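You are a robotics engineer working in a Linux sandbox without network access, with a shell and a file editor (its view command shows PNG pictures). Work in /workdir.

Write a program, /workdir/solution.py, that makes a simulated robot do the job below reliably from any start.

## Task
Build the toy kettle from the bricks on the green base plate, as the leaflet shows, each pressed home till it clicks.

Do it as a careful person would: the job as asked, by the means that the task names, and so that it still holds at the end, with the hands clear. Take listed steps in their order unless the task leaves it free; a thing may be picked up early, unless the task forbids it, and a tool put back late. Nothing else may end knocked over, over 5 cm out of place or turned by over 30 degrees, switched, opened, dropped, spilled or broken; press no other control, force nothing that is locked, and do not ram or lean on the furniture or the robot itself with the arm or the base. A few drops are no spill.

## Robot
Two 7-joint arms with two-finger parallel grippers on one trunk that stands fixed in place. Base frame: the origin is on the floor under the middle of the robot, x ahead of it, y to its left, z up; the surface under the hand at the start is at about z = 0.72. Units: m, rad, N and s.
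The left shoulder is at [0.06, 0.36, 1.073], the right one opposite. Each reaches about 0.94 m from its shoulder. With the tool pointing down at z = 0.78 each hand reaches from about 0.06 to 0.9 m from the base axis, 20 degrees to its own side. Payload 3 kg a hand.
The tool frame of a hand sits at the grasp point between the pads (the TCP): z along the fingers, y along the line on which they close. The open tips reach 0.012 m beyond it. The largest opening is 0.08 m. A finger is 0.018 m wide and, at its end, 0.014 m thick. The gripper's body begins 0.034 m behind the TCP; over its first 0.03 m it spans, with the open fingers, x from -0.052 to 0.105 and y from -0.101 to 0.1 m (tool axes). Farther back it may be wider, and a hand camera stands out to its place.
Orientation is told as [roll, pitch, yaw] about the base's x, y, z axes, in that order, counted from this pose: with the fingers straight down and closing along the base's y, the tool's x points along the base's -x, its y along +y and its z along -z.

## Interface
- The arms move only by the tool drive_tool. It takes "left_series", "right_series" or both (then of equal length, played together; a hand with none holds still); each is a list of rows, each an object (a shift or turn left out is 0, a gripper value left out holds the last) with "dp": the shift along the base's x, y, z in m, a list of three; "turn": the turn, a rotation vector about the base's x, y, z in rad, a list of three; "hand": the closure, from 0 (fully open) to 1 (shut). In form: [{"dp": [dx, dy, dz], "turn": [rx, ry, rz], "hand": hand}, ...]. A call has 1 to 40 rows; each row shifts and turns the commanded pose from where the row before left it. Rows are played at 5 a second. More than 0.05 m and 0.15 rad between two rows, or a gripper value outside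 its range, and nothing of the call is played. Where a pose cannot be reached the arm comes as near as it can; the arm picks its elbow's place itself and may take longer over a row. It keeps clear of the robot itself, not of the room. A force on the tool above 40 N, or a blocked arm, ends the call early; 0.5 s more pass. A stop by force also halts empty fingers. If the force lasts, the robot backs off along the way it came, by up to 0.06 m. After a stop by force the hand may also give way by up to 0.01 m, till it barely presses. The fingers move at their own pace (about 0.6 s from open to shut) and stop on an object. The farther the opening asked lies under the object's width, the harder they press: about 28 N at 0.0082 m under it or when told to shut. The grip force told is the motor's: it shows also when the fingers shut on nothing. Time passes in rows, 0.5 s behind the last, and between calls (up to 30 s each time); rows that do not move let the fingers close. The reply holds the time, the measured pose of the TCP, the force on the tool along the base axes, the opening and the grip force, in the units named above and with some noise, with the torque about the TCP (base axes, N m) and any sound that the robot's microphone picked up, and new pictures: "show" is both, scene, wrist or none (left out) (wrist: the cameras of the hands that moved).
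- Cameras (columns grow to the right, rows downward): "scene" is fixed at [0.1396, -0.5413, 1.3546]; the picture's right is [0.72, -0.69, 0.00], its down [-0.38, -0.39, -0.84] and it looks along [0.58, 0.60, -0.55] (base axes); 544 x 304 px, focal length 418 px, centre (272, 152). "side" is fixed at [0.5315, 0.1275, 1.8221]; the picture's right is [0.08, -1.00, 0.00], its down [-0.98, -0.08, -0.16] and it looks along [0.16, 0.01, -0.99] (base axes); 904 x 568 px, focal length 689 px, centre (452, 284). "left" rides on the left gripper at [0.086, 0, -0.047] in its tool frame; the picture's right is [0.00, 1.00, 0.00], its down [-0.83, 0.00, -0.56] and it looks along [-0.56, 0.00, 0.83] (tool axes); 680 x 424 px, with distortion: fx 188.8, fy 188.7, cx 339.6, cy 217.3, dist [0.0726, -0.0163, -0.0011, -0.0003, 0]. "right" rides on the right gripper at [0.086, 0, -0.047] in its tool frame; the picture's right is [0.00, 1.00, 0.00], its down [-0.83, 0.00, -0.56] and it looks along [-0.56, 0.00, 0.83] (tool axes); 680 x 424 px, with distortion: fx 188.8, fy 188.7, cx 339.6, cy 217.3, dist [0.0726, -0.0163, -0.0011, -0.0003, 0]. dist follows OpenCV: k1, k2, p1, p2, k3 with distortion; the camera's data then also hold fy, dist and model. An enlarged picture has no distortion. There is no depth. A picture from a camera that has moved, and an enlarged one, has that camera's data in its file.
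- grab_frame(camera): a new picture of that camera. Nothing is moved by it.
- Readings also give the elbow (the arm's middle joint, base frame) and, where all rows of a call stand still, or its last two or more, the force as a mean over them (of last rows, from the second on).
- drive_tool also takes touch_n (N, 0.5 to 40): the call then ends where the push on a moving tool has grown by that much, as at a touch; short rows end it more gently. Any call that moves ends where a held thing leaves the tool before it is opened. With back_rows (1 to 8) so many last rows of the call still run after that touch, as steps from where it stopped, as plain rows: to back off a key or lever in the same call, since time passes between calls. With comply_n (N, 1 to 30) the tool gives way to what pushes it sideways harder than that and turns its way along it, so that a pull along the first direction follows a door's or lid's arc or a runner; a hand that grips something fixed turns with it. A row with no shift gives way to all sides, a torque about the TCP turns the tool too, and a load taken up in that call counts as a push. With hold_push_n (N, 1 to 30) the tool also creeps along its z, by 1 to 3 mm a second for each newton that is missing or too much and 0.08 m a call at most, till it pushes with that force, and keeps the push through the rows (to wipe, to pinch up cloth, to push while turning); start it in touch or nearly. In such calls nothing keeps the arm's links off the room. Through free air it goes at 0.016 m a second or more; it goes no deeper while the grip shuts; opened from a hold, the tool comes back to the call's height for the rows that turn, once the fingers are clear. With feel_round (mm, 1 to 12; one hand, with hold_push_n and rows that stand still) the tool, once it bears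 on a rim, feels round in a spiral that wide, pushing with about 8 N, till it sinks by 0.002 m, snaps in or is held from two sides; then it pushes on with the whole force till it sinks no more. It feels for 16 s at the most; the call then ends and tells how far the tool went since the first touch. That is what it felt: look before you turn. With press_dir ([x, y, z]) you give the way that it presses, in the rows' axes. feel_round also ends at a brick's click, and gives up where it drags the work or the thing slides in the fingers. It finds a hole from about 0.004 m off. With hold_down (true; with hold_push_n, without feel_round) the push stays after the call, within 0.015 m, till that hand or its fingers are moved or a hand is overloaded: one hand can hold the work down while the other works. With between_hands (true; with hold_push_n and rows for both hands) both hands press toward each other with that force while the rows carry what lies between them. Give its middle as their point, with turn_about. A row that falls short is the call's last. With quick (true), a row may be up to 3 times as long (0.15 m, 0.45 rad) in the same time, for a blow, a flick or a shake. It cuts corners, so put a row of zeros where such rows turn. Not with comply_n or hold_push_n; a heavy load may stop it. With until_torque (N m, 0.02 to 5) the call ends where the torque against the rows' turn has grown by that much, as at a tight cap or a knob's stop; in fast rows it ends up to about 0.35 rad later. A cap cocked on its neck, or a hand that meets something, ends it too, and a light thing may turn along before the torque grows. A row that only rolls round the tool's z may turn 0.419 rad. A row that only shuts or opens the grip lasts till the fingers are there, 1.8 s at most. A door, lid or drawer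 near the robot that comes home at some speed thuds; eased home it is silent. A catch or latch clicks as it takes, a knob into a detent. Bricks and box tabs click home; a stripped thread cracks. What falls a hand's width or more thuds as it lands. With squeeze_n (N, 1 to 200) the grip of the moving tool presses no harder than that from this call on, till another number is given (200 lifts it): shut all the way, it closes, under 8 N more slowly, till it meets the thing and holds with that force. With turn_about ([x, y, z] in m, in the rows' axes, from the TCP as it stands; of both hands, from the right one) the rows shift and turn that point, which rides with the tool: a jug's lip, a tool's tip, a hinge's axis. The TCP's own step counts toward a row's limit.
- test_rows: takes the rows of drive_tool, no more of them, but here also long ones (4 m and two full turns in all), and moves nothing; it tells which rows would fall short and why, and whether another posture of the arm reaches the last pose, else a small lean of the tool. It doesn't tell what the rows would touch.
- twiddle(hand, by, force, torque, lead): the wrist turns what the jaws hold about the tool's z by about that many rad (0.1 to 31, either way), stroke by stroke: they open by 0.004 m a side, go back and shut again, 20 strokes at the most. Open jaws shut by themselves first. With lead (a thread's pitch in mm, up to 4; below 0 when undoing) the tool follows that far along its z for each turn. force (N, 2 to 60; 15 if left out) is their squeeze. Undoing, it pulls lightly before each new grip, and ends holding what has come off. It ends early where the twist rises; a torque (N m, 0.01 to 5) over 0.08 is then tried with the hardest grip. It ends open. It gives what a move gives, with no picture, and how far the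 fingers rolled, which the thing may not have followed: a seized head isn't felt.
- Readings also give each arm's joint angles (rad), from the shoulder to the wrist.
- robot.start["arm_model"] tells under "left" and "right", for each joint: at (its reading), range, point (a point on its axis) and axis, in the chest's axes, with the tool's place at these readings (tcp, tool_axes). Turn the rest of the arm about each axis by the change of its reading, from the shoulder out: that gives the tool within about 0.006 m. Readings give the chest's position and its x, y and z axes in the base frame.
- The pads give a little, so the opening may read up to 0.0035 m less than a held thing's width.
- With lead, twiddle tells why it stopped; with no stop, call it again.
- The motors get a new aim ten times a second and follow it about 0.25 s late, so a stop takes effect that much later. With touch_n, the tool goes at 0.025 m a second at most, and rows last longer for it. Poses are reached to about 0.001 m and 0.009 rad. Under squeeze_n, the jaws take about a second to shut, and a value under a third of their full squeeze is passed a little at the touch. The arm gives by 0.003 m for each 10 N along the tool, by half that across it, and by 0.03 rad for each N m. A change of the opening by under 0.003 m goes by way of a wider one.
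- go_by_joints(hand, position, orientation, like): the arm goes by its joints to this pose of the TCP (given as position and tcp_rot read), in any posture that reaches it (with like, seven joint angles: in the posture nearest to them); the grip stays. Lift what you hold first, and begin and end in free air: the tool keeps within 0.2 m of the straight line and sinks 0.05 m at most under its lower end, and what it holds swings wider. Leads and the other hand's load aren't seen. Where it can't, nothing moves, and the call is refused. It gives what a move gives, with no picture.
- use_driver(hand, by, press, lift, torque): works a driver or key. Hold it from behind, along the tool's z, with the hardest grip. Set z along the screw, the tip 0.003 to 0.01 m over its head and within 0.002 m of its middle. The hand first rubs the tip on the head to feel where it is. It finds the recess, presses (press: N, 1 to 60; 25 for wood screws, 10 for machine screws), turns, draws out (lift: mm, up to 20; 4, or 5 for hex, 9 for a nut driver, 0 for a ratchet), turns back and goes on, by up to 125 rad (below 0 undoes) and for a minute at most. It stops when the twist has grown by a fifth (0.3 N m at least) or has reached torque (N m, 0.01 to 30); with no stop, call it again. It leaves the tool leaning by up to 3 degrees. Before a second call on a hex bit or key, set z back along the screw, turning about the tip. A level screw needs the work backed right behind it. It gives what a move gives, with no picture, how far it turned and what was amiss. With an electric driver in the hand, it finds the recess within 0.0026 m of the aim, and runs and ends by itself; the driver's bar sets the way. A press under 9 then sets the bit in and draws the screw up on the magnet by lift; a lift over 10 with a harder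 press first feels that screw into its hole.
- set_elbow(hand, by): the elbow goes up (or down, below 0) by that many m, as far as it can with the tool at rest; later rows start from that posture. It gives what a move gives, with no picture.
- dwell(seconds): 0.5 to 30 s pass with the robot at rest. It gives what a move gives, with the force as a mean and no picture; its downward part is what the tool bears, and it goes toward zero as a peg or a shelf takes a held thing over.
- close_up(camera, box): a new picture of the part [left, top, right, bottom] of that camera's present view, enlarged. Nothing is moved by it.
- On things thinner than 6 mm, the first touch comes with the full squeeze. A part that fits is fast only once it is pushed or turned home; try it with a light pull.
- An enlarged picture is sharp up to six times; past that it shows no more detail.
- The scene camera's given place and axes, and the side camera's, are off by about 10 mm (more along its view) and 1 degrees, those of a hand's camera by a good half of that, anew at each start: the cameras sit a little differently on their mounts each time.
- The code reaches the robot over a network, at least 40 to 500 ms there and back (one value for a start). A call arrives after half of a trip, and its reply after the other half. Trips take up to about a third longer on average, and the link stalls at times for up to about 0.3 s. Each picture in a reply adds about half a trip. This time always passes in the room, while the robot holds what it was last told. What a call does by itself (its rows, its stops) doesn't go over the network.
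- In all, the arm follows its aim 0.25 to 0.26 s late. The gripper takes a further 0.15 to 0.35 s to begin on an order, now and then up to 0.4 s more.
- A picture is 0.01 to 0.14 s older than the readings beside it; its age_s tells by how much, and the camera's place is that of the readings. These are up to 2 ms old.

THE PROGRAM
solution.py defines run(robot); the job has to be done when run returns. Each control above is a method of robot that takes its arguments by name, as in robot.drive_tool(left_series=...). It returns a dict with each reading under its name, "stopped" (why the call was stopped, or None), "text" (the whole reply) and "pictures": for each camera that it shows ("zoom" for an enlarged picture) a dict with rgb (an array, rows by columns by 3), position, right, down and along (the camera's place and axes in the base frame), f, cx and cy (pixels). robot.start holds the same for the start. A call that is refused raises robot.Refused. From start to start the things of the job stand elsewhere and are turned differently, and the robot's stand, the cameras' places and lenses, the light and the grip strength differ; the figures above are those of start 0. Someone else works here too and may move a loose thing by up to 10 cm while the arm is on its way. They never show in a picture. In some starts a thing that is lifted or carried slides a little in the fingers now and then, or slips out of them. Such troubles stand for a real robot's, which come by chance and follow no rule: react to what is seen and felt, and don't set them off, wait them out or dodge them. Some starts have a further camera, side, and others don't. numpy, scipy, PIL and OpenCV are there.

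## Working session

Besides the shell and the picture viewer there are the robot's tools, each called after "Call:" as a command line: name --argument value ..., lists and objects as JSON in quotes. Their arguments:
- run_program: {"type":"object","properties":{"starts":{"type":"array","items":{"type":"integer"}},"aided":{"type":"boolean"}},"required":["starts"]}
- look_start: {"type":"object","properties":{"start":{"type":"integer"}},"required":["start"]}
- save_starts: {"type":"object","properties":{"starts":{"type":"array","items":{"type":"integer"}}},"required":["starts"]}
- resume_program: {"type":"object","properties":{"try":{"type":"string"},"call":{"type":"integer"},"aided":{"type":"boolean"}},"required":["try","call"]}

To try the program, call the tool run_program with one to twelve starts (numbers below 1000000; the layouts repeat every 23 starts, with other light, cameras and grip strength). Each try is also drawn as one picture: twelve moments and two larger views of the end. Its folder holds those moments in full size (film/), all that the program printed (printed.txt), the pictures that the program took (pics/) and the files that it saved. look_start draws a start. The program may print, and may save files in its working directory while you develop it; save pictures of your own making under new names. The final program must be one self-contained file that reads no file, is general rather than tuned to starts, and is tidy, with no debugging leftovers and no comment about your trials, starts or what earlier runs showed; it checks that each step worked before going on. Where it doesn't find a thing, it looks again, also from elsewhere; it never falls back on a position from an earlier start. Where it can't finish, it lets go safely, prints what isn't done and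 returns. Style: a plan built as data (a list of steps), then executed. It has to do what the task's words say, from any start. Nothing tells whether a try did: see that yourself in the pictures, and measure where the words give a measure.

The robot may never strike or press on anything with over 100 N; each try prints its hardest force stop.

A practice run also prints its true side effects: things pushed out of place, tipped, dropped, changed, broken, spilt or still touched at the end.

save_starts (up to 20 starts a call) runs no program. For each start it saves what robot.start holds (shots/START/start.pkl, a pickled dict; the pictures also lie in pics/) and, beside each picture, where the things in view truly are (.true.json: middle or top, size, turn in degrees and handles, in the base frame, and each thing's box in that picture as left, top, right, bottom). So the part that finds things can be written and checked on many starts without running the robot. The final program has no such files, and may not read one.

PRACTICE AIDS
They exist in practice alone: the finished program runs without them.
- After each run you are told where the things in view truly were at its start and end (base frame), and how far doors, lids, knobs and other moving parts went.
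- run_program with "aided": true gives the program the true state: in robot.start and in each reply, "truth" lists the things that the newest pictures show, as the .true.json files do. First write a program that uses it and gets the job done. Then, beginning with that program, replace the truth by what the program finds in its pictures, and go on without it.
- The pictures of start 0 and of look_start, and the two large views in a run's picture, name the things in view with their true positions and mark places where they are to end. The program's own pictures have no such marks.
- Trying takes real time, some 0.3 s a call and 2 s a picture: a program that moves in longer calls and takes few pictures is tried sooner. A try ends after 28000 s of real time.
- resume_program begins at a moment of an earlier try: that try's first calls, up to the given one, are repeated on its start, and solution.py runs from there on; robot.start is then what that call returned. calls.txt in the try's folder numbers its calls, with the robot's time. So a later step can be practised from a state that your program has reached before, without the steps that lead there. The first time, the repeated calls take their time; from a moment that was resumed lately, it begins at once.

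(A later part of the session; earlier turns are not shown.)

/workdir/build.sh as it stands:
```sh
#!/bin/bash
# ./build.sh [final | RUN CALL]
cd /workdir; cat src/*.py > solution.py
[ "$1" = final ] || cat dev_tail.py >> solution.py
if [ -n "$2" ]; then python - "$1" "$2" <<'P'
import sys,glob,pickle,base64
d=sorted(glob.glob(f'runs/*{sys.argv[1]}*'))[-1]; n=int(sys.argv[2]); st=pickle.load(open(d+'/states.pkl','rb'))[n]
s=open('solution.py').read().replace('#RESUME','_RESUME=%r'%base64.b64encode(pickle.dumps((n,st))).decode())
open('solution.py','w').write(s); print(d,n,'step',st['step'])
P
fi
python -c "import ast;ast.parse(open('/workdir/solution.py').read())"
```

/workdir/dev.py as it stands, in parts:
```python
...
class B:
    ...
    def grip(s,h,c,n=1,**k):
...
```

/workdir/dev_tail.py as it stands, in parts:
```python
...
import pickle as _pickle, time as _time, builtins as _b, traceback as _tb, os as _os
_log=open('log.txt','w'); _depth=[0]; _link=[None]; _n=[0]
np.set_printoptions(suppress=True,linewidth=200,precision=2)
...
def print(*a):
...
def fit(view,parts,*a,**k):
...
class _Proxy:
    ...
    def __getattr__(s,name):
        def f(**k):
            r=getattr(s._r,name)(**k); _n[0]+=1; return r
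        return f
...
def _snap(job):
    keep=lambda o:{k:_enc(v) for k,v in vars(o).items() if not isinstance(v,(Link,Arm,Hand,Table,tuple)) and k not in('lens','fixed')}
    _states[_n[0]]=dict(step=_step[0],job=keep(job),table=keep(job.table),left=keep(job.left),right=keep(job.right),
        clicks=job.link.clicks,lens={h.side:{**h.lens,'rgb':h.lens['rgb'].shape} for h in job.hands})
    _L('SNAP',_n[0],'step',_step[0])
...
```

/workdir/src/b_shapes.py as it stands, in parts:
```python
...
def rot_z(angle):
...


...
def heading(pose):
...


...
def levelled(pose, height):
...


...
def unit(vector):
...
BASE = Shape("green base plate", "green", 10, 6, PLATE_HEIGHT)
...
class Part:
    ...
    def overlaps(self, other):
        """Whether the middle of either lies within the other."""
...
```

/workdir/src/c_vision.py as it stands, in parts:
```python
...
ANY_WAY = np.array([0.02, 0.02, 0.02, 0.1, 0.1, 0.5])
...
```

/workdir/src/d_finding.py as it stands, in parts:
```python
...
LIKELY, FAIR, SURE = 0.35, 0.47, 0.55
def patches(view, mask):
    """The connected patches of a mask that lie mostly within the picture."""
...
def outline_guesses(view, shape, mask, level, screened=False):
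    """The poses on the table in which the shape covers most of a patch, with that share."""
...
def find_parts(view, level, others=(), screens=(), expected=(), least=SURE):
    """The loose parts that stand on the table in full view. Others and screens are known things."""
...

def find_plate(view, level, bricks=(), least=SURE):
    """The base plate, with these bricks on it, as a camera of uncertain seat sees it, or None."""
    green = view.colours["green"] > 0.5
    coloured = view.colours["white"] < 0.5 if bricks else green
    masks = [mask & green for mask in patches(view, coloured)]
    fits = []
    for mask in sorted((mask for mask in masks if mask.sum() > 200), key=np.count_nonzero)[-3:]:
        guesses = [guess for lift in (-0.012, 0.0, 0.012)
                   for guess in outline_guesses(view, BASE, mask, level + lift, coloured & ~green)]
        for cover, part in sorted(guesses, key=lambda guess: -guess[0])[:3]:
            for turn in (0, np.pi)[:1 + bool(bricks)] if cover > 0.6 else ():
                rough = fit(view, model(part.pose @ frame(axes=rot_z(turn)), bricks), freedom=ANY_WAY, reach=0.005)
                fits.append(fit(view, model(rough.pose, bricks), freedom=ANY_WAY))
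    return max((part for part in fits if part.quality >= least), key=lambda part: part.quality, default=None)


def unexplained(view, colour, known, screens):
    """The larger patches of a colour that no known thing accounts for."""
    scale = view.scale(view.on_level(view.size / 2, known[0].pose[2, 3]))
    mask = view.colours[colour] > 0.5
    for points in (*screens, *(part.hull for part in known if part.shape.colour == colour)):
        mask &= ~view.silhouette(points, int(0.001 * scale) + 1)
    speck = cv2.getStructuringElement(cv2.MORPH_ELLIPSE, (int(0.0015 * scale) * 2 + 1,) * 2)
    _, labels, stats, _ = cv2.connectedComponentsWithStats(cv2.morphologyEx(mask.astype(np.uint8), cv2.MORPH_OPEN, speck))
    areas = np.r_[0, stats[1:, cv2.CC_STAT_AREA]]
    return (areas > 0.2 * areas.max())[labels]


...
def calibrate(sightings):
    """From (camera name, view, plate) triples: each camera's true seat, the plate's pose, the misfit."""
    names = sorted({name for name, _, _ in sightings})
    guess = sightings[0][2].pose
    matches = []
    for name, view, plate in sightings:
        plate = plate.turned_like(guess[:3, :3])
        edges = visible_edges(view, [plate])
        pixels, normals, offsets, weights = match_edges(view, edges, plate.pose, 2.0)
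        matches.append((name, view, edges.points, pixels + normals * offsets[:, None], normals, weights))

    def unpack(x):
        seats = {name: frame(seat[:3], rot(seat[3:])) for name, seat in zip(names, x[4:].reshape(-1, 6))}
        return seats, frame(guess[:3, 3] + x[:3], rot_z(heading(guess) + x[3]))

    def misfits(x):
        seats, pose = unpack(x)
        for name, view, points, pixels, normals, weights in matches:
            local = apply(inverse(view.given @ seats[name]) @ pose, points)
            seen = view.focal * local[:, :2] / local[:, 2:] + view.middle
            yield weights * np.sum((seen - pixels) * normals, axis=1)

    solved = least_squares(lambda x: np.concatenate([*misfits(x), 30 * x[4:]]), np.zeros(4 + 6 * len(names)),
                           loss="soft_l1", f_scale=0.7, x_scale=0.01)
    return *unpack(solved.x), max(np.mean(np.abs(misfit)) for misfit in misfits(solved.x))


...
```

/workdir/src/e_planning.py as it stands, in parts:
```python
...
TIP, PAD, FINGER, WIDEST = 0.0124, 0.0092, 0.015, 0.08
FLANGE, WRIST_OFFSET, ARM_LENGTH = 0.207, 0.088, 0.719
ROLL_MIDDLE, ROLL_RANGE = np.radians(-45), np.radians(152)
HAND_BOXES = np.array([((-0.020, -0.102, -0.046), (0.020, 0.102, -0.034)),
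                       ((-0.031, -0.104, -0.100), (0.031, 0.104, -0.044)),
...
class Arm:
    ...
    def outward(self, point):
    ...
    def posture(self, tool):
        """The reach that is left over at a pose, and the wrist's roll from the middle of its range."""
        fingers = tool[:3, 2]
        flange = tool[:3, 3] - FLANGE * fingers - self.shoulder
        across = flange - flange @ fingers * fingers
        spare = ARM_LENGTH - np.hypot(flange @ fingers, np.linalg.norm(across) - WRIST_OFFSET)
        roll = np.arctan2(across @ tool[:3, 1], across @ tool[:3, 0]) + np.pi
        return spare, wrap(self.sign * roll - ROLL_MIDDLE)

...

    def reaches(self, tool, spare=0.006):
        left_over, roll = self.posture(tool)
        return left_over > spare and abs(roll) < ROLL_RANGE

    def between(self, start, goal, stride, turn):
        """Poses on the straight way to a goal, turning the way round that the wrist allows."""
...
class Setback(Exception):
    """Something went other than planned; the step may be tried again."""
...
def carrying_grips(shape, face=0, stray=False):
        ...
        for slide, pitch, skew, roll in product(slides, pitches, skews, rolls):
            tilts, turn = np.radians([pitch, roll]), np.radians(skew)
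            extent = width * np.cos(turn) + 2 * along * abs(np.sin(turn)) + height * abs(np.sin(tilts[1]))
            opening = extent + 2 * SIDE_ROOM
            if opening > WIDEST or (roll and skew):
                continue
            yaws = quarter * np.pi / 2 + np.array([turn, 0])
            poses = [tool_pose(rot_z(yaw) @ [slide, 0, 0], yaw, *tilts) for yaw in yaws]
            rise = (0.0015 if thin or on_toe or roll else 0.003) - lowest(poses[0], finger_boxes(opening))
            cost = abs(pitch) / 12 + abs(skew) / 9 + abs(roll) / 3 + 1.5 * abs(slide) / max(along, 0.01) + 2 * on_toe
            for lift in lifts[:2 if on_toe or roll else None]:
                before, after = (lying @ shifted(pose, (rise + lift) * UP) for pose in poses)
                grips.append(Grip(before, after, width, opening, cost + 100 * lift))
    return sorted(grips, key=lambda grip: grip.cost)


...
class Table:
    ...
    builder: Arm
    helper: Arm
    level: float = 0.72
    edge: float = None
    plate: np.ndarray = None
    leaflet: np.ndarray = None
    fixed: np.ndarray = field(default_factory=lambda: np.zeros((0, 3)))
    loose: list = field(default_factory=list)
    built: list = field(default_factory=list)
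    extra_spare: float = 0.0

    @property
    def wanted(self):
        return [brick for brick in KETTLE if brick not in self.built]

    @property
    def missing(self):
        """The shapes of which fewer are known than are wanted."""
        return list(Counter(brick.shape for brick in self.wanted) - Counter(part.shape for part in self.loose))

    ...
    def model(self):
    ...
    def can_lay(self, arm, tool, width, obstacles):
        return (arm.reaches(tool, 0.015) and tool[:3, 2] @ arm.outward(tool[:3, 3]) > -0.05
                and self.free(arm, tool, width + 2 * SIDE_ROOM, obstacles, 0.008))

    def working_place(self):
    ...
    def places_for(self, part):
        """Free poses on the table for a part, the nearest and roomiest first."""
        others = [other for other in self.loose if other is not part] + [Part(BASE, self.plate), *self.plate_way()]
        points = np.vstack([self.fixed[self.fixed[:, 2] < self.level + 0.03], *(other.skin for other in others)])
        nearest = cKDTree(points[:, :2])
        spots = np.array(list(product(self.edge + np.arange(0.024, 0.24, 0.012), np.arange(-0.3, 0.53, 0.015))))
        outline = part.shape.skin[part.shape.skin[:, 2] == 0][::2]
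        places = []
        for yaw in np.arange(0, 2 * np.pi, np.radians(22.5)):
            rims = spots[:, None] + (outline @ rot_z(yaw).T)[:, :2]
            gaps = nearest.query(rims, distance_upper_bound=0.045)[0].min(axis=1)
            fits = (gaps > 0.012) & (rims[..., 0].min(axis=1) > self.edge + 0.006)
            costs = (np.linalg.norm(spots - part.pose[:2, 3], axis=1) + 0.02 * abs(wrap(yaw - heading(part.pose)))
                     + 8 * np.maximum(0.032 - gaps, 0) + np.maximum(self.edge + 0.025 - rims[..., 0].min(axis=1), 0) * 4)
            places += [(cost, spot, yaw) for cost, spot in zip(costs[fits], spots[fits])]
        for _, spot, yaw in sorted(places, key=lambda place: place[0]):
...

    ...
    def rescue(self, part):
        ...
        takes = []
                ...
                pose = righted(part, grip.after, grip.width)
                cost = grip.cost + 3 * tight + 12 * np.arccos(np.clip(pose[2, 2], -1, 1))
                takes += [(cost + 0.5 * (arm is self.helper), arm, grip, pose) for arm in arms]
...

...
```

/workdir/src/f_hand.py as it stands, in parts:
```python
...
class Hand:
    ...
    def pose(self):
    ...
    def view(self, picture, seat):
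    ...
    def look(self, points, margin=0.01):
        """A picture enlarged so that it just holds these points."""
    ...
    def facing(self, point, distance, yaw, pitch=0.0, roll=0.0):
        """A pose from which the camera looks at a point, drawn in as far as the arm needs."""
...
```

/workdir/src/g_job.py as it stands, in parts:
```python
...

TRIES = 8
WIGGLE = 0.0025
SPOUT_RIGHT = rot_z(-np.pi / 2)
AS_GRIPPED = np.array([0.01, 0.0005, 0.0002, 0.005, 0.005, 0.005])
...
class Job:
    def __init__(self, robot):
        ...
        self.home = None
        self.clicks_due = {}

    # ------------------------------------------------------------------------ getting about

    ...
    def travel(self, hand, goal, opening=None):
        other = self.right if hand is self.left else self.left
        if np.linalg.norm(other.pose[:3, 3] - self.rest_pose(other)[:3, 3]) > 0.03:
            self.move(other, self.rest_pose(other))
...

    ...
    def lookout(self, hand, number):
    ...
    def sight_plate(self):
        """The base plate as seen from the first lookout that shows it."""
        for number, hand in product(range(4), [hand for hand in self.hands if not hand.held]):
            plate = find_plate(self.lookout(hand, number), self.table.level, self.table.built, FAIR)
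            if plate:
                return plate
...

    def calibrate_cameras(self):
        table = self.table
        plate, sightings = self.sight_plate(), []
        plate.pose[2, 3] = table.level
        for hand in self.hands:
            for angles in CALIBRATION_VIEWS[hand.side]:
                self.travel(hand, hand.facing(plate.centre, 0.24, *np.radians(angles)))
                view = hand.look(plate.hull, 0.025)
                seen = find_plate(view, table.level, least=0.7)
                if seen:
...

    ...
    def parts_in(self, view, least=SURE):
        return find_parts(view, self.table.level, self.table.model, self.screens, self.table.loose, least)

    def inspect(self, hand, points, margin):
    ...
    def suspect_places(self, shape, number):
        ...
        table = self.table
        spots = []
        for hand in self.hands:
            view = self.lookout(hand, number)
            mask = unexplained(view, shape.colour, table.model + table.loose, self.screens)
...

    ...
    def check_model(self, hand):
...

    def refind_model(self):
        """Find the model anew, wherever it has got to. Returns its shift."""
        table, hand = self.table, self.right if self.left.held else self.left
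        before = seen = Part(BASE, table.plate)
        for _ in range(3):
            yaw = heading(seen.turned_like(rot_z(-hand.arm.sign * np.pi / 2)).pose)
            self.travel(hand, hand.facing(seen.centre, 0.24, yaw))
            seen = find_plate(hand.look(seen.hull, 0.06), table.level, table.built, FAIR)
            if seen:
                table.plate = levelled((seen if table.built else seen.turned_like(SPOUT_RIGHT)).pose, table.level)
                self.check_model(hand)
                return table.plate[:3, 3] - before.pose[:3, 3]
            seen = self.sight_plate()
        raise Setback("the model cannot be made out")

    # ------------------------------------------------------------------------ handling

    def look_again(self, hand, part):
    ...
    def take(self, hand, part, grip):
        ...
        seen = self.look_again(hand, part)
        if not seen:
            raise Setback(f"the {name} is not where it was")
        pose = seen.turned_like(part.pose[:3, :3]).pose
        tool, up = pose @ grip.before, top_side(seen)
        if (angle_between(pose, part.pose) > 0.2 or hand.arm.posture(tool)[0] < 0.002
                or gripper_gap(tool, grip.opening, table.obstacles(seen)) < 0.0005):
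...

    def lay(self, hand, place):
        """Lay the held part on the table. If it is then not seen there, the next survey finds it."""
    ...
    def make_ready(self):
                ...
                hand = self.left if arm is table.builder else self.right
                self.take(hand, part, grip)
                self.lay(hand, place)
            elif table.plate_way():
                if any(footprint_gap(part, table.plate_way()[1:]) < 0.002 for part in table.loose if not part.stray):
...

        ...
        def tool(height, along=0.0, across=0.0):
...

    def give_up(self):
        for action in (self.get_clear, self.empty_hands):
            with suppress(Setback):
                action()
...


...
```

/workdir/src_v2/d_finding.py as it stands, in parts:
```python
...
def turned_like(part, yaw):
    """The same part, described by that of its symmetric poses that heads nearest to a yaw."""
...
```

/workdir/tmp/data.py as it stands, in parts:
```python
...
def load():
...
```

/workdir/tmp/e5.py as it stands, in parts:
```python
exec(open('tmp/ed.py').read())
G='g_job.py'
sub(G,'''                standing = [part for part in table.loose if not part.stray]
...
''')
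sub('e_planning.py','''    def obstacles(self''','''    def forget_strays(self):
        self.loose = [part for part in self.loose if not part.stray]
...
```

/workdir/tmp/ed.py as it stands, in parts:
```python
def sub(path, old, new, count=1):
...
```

```bash
cd /workdir; cp -r src src_v3; cat tmp/ed.py; cat > tmp/e1.py <<'E'
exec(open('/workdir/tmp/ed.py').read())
# reach
sub('e_planning.py','''FLANGE, WRIST_OFFSET, ARM_LENGTH = 0.207, 0.088, 0.719
ROLL_MIDDLE, ROLL_RANGE = np.radians(-45), np.radians(152)
''','''UPPER_ARM, FOREARM, FOREARM_KINK, WRIST_OFFSET, FLANGE = 0.3266, 0.3928, 0.211, 0.088, 0.207
ROLL_MIDDLE, ROLL_RANGE, LEAST_BEND = np.radians(-45), np.radians(152), -0.4
ELBOW_ROOM = 0.16       # how far a wrist may go sideways beyond its shoulder before the forearm meets the room
''')
sub('e_planning.py','''        spare = ARM_LENGTH - np.hypot(''','''        spare = UPPER_ARM + FOREARM - np.hypot(''')
sub('e_planning.py','''    def reaches(self, tool, spare=0.006):
        left_over, roll = self.posture(tool)
        return left_over > spare and abs(roll) < ROLL_RANGE
''','''    def bend(self, tool):
        """How far the wrist bends the fingers down from the forearm's line, with the elbow up."""
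        fingers = tool[:3, 2]
        flange = tool[:3, 3] - FLANGE * fingers - self.shoulder
        wrist = flange - WRIST_OFFSET * unit(flange - flange @ fingers * fingers)
        span = np.linalg.norm(wrist)
        corner = np.arccos(min((FOREARM ** 2 + span ** 2 - UPPER_ARM ** 2) / (2 * FOREARM * span), 1.0))
        forearm = np.arcsin(wrist[2] / span) - corner - FOREARM_KINK
        return forearm + np.pi / 2 - np.arctan2(fingers @ unit(wrist * [1, 1, 0]), -fingers[2])

    def sideways(self, tool):
        return self.sign * (tool[1, 3] - FLANGE * tool[1, 2] - self.shoulder[1])

    def reaches(self, tool, spare=0.006):
        left_over, roll = self.posture(tool)
        return (left_over > spare and abs(roll) < ROLL_RANGE and self.sideways(tool) < ELBOW_ROOM
                and (tool[2, 2] < -0.99 or self.bend(tool) > LEAST_BEND))
''')
sub('e_planning.py','''        return (arm.reaches(tool, 0.015) and tool[:3, 2] @ arm.outward(tool[:3, 3]) > -0.05
''','''        return (arm.reaches(tool, 0.015) and tool[:3, 2] @ arm.outward(tool[:3, 3]) > -0.05
                and arm.sideways(tool) < ELBOW_ROOM - 0.04
''')
sub('e_planning.py','np.arange(-0.3, 0.53, 0.015)','np.arange(-0.3, 0.49, 0.015)')
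sub('e_planning.py','''            rise = (0.0015 if thin''','''            if on_toe and poses[0][0, 1] * poses[0][2, 1] > 0.01:
                continue
            rise = (0.0015 if thin''')
E
python tmp/e1.py; ./build.sh; time python tmp/t6.py; python - <<'E'
import pickle
s=pickle.load(open('/workdir/shots/0/start.pkl','rb'))
print([j['range'] for j in s['arm_model']['left']['joints']] if 'joints' in s['arm_model']['left'] else s['arm_model']['left'])
E
```

```text
def sub(path, old, new, count=1):
    path='/workdir/src/'+path if '/' not in path else path
    s=open(path).read()
    assert s.count(old)>=1, (path, old)
    assert count!=1 or s.count(old)==1, (path, old, s.count(old))
    open(path,'w').write(s.replace(old,new))
def between(path, start, end, new):
    path='/workdir/src/'+path if '/' not in path else path
    s=open(path).read(); i=s.index(start); j=s.index(end,i) if end else len(s)
    open(path,'w').write(s[:i]+new+s[j:])
0 1s R:barch R:yy-two R:ry-six L:rlopedc1.0 R:wy-twoc1.0 ...........
1 1s R:ry-six R:yy-two R:wy-two R:barchc3.9 L:rlopedc5.0 ...........
2 2s L:barch R:wy-two R:ry-sixc3.3 L:rlopedc2.7 L:rlopedc7.6 drag52 ...........
3 2s R:ry-six R:barch L:rloped R:wy-twoc1.0 L:rlopedc2.7 L:rlopedc3.9 drag68 ...........
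4 1s R:ry-six L:by-twoc0.3 R:wy-two R:barchc3.0 L:rlopedc3.7 L:rlopedc5.3 ...........
5 1s R:ry-six L:barch R:wy-twoc0.9 L:rlopedc1.0 L:rlopedc6.9 drag64 * ..........
6 2s L:by-two L:rlopedc0.9 R:wy-two R:ry-six L:rlopedc3.0 L:rlopedc4.3 drag72 ...........
7 1s R:barch R:ry-six R:wy-twoc1.0 L:rlopedc0.9 ...........
8 1s L:barch R:ry-sixc0.4 L:rloped L:rloped R:wy-twoc3.7 L:rlopedc6.0 drag52 ...........
9 1s R:yy-two L:yy-two R:barch R:ry-six R:wy-two drag32 ...........
10 1s R:ry-six R:wy-two L:rlopedc0.9 L:rlopedc3.0 drag76 ...........
11 2s R:yy-two R:barch R:ry-six R:wy-twoc1.7 L:rlopedc5.7 drag52 ...........
12 2s R:ry-six R:yy-two L:barch L:rloped R:wy-twoc1.0 L:barch L:reightc6.0 L:rlopedc2.0 drag60 ...........
13 1s R:barch R:ry-sixc0.7 R:wy-twoc4.7 L:rlopedc4.3 ......* ....
14 1s R:ry-six R:barch R:wy-two L:rlopedc3.0 ...........
15 1s R:barch R:ry-six L:rlopedc2.7 R:wy-twoc3.7 L:rlopedc5.0 drag32 ...........
16 1s R:ry-six R:barch R:wy-twoc1.0 L:rlopedc2.3 ...........
17 1s R:ry-six L:by-two R:barch R:wy-two L:rlopedc3.3 drag32 ...........
18 1s R:yy-two R:wy-two R:ry-six L:rlopedc1.9 L:rlopedc5.3 ...........
19 1s R:ry-six R:barch R:wy-twoc2.3 L:rlopedc5.9 drag52 ...........
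20 2s L:barch R:yy-two R:wy-two R:ry-six L:rlopedc3.6 L:rlopedc7.6 drag36 ...........
21 1s L:rlopedc0.9 R:barch R:ry-six L:rlopedc2.3 R:wy-twoc1.7 drag28 ...........
22 1s R:yy-two R:barch R:ry-six L:rlopedc0.9 R:wy-twoc1.7 L:rlopedc11.3 ...........
{'at': [0.09372, -0.27646, 0.13125, 2.67158, 0.05271, 0.74491, 0.18117], 'range': [[-2.86234, 2.86234], [-1.72788, 1.72788], [-2.86234, 2.86234], [0.10472, 3.03687], [-2.86234, 2.86234], [-0.57596, 3.12414], [-3.64774, 2.07694]], 'point': [[0.06, 0.36, 0.0], [0.06, 0.36, 0.0], [-0.0259, 0.3681, 0.304], [0.0515, 0.35, 0.3263], [0.3663, 0.2879, 0.0999], [0.3663, 0.2879, 0.0999], [0.4529, 0.272, -0.0071]], 'axis': [[0.0, 0.0, -1.0], [0.0936, 0.9956, 0.0], [0.2717, -0.0255, -0.962], [0.218, 0.9753, 0.0357], [-0.6668, 0.1222, 0.7352], [0.1802, 0.9836, -0.0001], [0.0001, 0.0, 1.0]], 'slides': [False, False, False, False, False, False, False], 'tcp': [0.4529, 0.272, -0.1071], 'tool_axes': [[-1.0, 0.0, 0.0001], [0.0, 1.0, 0.0], [-0.0001, 0.0, -1.0]]}
real	0m32.417s
user	0m31.019s
sys	0m0.688s
```

```bash
cd /workdir; cat > tmp/e2.py <<'E'
exec(open('/workdir/tmp/ed.py').read())
between('d_finding.py','def find_plate(','def unexplained(','''def find_plate(view, level, axes, bricks=(), least=SURE):
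    """The base plate, turned roughly like these axes, as a camera of uncertain seat sees it, or None."""
    green, coloured = view.colours["green"] > 0.5, view.colours["white"] < 0.5
    masks = {np.sum(mask & green): mask & green for source in (green, coloured) for mask in patches(view, source)}
    fits = []
    for area in sorted(area for area in masks if area > 200)[-4:]:
        guesses = [guess for lift in (-0.012, 0.0, 0.012)
                   for guess in outline_guesses(view, BASE, masks[area], level + lift, coloured & ~green)]
        for cover, part in sorted(guesses, key=lambda guess: -guess[0])[:3]:
            if cover > 0.6:
                rough = fit(view, model(part.turned_like(axes).pose, bricks), freedom=ANY_WAY, reach=0.005)
                fits.append(fit(view, model(rough.pose, bricks), freedom=ANY_WAY))
    return max((part for part in fits if part.quality >= least), key=lambda part: part.quality, default=None)


''')
sub('d_finding.py','''        plate = plate.turned_like(guess[:3, :3])
''','''        plate = plate.turned_like(guess[:3, :3])
''')
sub('g_job.py','''        for number, hand in product(range(4), [hand for hand in self.hands if not hand.held]):
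            plate = find_plate(self.lookout(hand, number), self.table.level, self.table.built, FAIR)
''','''        table = self.table
        axes = SPOUT_RIGHT if table.plate is None else table.plate[:3, :3]
        for number, hand in product(range(4), [hand for hand in self.hands if not hand.held]):
            plate = find_plate(self.lookout(hand, number), table.level, axes, table.built, FAIR)
''')
sub('g_job.py','seen = find_plate(view, table.level, least=0.7)','seen = find_plate(view, table.level, SPOUT_RIGHT, least=0.7)')
between('g_job.py','    def refind_model(','    # ------------------------------------------------------------------------ handling','''    def refind_model(self):
        """Find the model anew, wherever it has got to. Returns its shift."""
        table, hand = self.table, self.right if self.left.held else self.left
        before = seen = Part(BASE, table.plate)
        for _ in range(3):
            yaw = heading(seen.turned_like(rot_z(-hand.arm.sign * np.pi / 2)).pose)
            self.travel(hand, hand.facing(seen.centre, 0.24, yaw))
            found = find_plate(hand.look(seen.hull, 0.06), table.level, before.pose[:3, :3], table.built, FAIR)
            table.plate = levelled((found or seen).pose, table.level)
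            with suppress(Setback):
                self.check_model(hand)
                return table.plate[:3, 3] - before.pose[:3, 3]
            table.plate = before.pose
            seen = self.sight_plate()
        raise Setback("the model cannot be made out")

''')
# bounds
sub('g_job.py','TRIES = 8\n','TRIES = 8\nPATIENCE = 2000.0       # seconds after which the job is given up\n')
sub('g_job.py','''        self.clicks_due = {}
''','''        self.clicks_due = {}
        self.deadline = self.link.reading["t"] + PATIENCE
''')
sub('g_job.py','''        other = self.right if hand is self.left else self.left
''','''        if self.link.reading["t"] > self.deadline:
            raise Setback("the job has taken too long")
        other = self.right if hand is self.left else self.left
''')
sub('g_job.py','''    def give_up(self):
''','''    def give_up(self):
        self.deadline = np.inf
''')
# doubted places
sub('e_planning.py','''    built: list = field(default_factory=list)
''','''    built: list = field(default_factory=list)
    doubted: list = field(default_factory=list)     # parts seen from afar that a close look did not bear out
    tried: Counter = field(default_factory=Counter)     # how often each grip has failed
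''')
sub('g_job.py','''        return find_parts(view, self.table.level, self.table.model, self.screens, self.table.loose, least)
''','''        table = self.table
        return [part for part in find_parts(view, table.level, table.model, self.screens, table.loose, least)
                if not any(part.overlaps(other) and part.quality < 0.8 and not part.stray for other in table.doubted)]
''')
E
python tmp/e2.py; grep -n "find_plate" src/*.py tmp/t2*.py tmp/t3.py tmp/vis.py | cut -c1-160; W=170 ./L 027_start66 | grep -n "PRINT S\|STRAY" | cut -c1-200 | head -30;  W=170 ./L 027_start72 | grep -n "PRINT S\|STRAY" | cut -c1-200 | head -30
```

```text
src/d_finding.py:132:def find_plate(view, level, axes, bricks=(), least=SURE):
src/g_job.py:66:            plate = find_plate(self.lookout(hand, number), table.level, axes, table.built, FAIR)
src/g_job.py:79:                seen = find_plate(view, table.level, SPOUT_RIGHT, least=0.7)
src/g_job.py:214:            found = find_plate(hand.look(seen.hull, 0.06), table.level, before.pose[:3, :3], table.built, FAIR)
tmp/t3.py:8:            v=View(x['pic']); p=find_plate(v,0.72)
189:#98 PRINT Setback while trying to bring the parts and the plate within reach: the red two-by-six brick is not where it was
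310:#156 PRINT Setback while trying to set the red two-by-six brick at column 2: dropped
413:#209 STRAY red two-by-six brick v85..88 3s [722.64 63.09 742.48] face 0 tilt 0 q0.79 e1222 [('red two-by-six b', [0.722, 0.063, 0.742], -100.0, 0), ('red two-by-eight', [
496:#247 PRINT Setback while trying to set the red two-by-eight brick at column 2: dropped
596:#298 STRAY red two-by-eight brick v122..125 6s [750.58 147.24 750.81] face 0 tilt 18 q0.73 e1141 [('red two-by-six b', [0.741, 0.068, 0.738], -100.0, 0), ('red two-by-eig
870:#409 PRINT Setback while trying to set the yellow two-by-two plate at column 4: the model is not where it was
956:#441 PRINT Setback while trying to set the blue one-by-two brick at column 3: dropped
1029:#469 PRINT Setback while trying to set the blue one-by-two brick at column 6: the blue one-by-two brick is not where it was
1056:#479 PRINT Setback while trying to set the blue one-by-two brick at column 6: the blue one-by-two brick is not where it was
1083:#489 PRINT Setback while trying to set the blue one-by-two brick at column 6: the blue one-by-two brick is not where it was
1110:#499 PRINT Setback while trying to set the blue one-by-two brick at column 6: the blue one-by-two brick is not where it was
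1131:#507 PRINT Setback while trying to set the blue one-by-two brick at column 6: the blue one-by-two brick cannot be reached
1145:#510 PRINT Setback while trying to set the blue one-by-two brick at column 6: the blue one-by-two brick cannot be reached
1159:#513 PRINT Setback while trying to set the blue one-by-two brick at column 6: the blue one-by-two brick cannot be reached
1179:#518 PRINT Setback while trying to set the blue one-by-two brick at column 6: the blue one-by-two brick is not where it was
290:#148 PRINT Setback while trying to set the red two-by-six brick at column 2: dropped
313:#162 PRINT Setback while trying to set the red two-by-six brick at column 2: the model cannot be made out
334:#174 PRINT Setback while trying to set the red two-by-six brick at column 2: the model cannot be made out
432:#223 STRAY red two-by-six brick v95..98 4s [707.91 70.13 742.49] face 0 tilt 0 q0.75 e1079 [('red two-by-six b', [0.708, 0.07, 0.742], -58.0, 0), ('red two-by-eight', [0.
512:#258 PRINT Setback while trying to set the red two-by-eight brick at column 2: dropped
636:#315 PRINT Setback while trying to set the white two-by-two brick at column 4: dropped
709:#347 PRINT Setback while trying to set the white two-by-two brick at column 4: the white two-by-two brick is not where it was
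740:#361 PRINT Setback while trying to set the white two-by-two brick at column 4: the white two-by-two brick is not where it was
810:#392 PRINT Setback while trying to set the white two-by-two brick at column 4: the white two-by-two brick is not where it was
883:#424 PRINT Setback while trying to set the white two-by-two brick at column 4: the white two-by-two brick is not where it was
956:#456 PRINT Setback while trying to set the white two-by-two brick at column 4: the white two-by-two brick is not where it was
1029:#488 PRINT Setback while trying to set the white two-by-two brick at column 4: the white two-by-two brick is not where it was
1060:#502 PRINT Setback while trying to set the white two-by-two brick at column 4: the white two-by-two brick is not where it was
```

```bash
cd /workdir; cat > tmp/e3.py <<'E'
exec(open('/workdir/tmp/ed.py').read())
sub('e_planning.py','''    doubted: list = field(default_factory=list)     # parts seen from afar that a close look did not bear out
    tried: Counter = field(default_factory=Counter)     # how often each grip has failed
''','''    doubted: list = field(default_factory=list)         # parts seen from afar that a close look did not bear out
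    tried: Counter = field(default_factory=Counter)     # how often each grip has been used on a stray part
''')
sub('e_planning.py','''                cost = grip.cost + 3 * tight + 12 *''','''                cost = grip.cost + 2 * self.tried[grip] + 3 * tight + 12 *''')
sub('g_job.py','''                if not any(part.overlaps(other) and part.quality < 0.8 and not part.stray for other in table.doubted)]
''','''                if part.stray or not any(part.shape is other.shape and part.overlaps(other) for other in table.doubted)]
''')
sub('g_job.py','''        if not seen:
            raise Setback(f"the {name} is not where it was")
''','''        if not seen:
            table.doubted.append(part)
            raise Setback(f"the {name} is not where it was")
        table.doubted = [other for other in table.doubted if other.shape is not part.shape]
''')
sub('g_job.py','''                self.take(hand, part, grip)
                self.lay(hand, place)
''','''                table.tried[grip] += part.stray
                self.take(hand, part, grip)
                self.lay(hand, place)
''')
sub('g_job.py','''        spots = []
        for hand in self.hands:
''','''        spots = [part.centre for part in table.doubted if part.shape is shape and shape.colour == "white"]
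        for hand in self.hands:
''')
s=open('dev_tail.py').read()
s=s.replace("""            r=getattr(s._r,name)(**k); _n[0]+=1; return r""","""            if _time.time()-_T0>_WATCH: raise RuntimeError('WATCHDOG')
            r=getattr(s._r,name)(**k); _n[0]+=1; return r""")
s=s.replace("_log=open('log.txt','w');","_T0=_time.time(); _WATCH=2400\n_log=open('log.txt','w');")
s=s.replace("and k not in('lens','fixed')}","and k not in('lens','fixed','tried','deadline')}")
open('dev_tail.py','w').write(s)
E
python tmp/e3.py; ./build.sh; grep -n "_DROP=\|_WATCH" solution.py | cut -c1-150; head -30 tmp/vis.py; cat tmp/t20.py
```

```text
1927:_T0=_time.time(); _WATCH=2400
2019:            if _time.time()-_T0>_WATCH: raise RuntimeError('WATCHDOG')
2062:_seen=[]; _OFF=0; _ENG=False; _DROP=0; _dropped=[]; _rng=[]; _truth=[None]
import sys; sys.path.insert(0,'/workdir/tmp')
from data import *; from mont import mont
import glob,time
np.set_printoptions(suppress=True,linewidth=200,precision=2)
for f in sorted(glob.glob('/workdir/src/*.py')): exec(compile(open(f).read(),f,'exec'))
def shape_of(n):
    for k,s in (('base',BASE),('six',RED_SIX),('eight',RED_EIGHT),('white',WHITE),('slope',SLOPE),('yellow',YELLOW),('one-by',POST),('arch',ARCH)):
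        if k in n: return s
def true_part(t):
    s=shape_of(t['name'])
    return Part(s,frame([*t['centre'][:2],t['foot_top_z'][0]],rot_z(np.radians(t['yaw']+(90 if s is POST else 0)))))
def draw(view,parts,others=(),z=1,crop=None):
    im=cv2.resize(np.clip(view.rgb[:,:,::-1],0,255).astype(np.uint8),None,fx=z,fy=z,interpolation=cv2.INTER_CUBIC)
    for p in parts:
        e=visible_edges(view,[p],[q for q in list(parts)+list(others) if q is not p])
        for u in view.project(apply(p.pose,e.points)):
            cv2.circle(im,tuple(((u+.5)*z*8-4).astype(int).tolist()),6 if z>1 else 3,(255,255,0),-1,cv2.LINE_AA,3)
    return im
R0=np.diag([-1.,1,-1])
def debias(D):
    for s in D:
        for h in ('left','right'):
            X=[x for x in D[s] if x['hand']==h]
            b=np.median([np.array(x['pic']['position'])-x['pos']-Rotation.from_euler('xyz',x['rpy']).as_matrix()@R0@[0.0858,0,-0.0473] for x in X],axis=0)
            for x in X: x['pic']['position']=np.array(x['pic']['position'])-b
    return D
def leaf_pts(t):
    y=np.radians(t['yaw']); P=frame([*t['centre'][:2],0.72],rot_z(y))
    return apply(P,[[sx*.21,yy,zz] for sx in(-1,1) for yy,zz in((-.0965+.017,0.03),(0.056,.265))])
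exec(open('/workdir/tmp/v.py').read().split("if __name__")[0])
import sys
run=sys.argv[1]; shape=eval(sys.argv[2]); idx=list(map(int,sys.argv[3:]))
V=views(run); vs=[loadview(V[i]) for i in idx]
st=pickle.load(open(sorted(glob.glob(f'/workdir/runs/*{run}*'))[-1]+'/states.pkl','rb')); leaf=list(st.values())[-1]['table']['leaflet']
known=vs[-1].model+vs[-1].loose; c=known[0].centre
around=c+np.array(list(product((-.1,.1),(-.12,.12),(0,.08))))
t=time.time(); p=find_stray(vs,shape,vs[0].level,known,[leaflet_points(leaf,0.03)]); print(time.time()-t)
if p: print(p.pose[:3,3]*1e3,np.degrees(rotvec(p.pose[:3,:3])),p.quality,p.evidence)
ims=[]
for v in vs:
    im=draw(v,[p] if p else [],known); m=unexplained(v,shape.colour,known,[leaflet_points(leaf,0.03)])
    cv2.drawContours(im,cv2.findContours(m.astype(np.uint8),cv2.RETR_LIST,1)[0],-1,(255,0,255),1); ims.append(im)
mont(ims,'/workdir/tmp/g.png',2,600)
```

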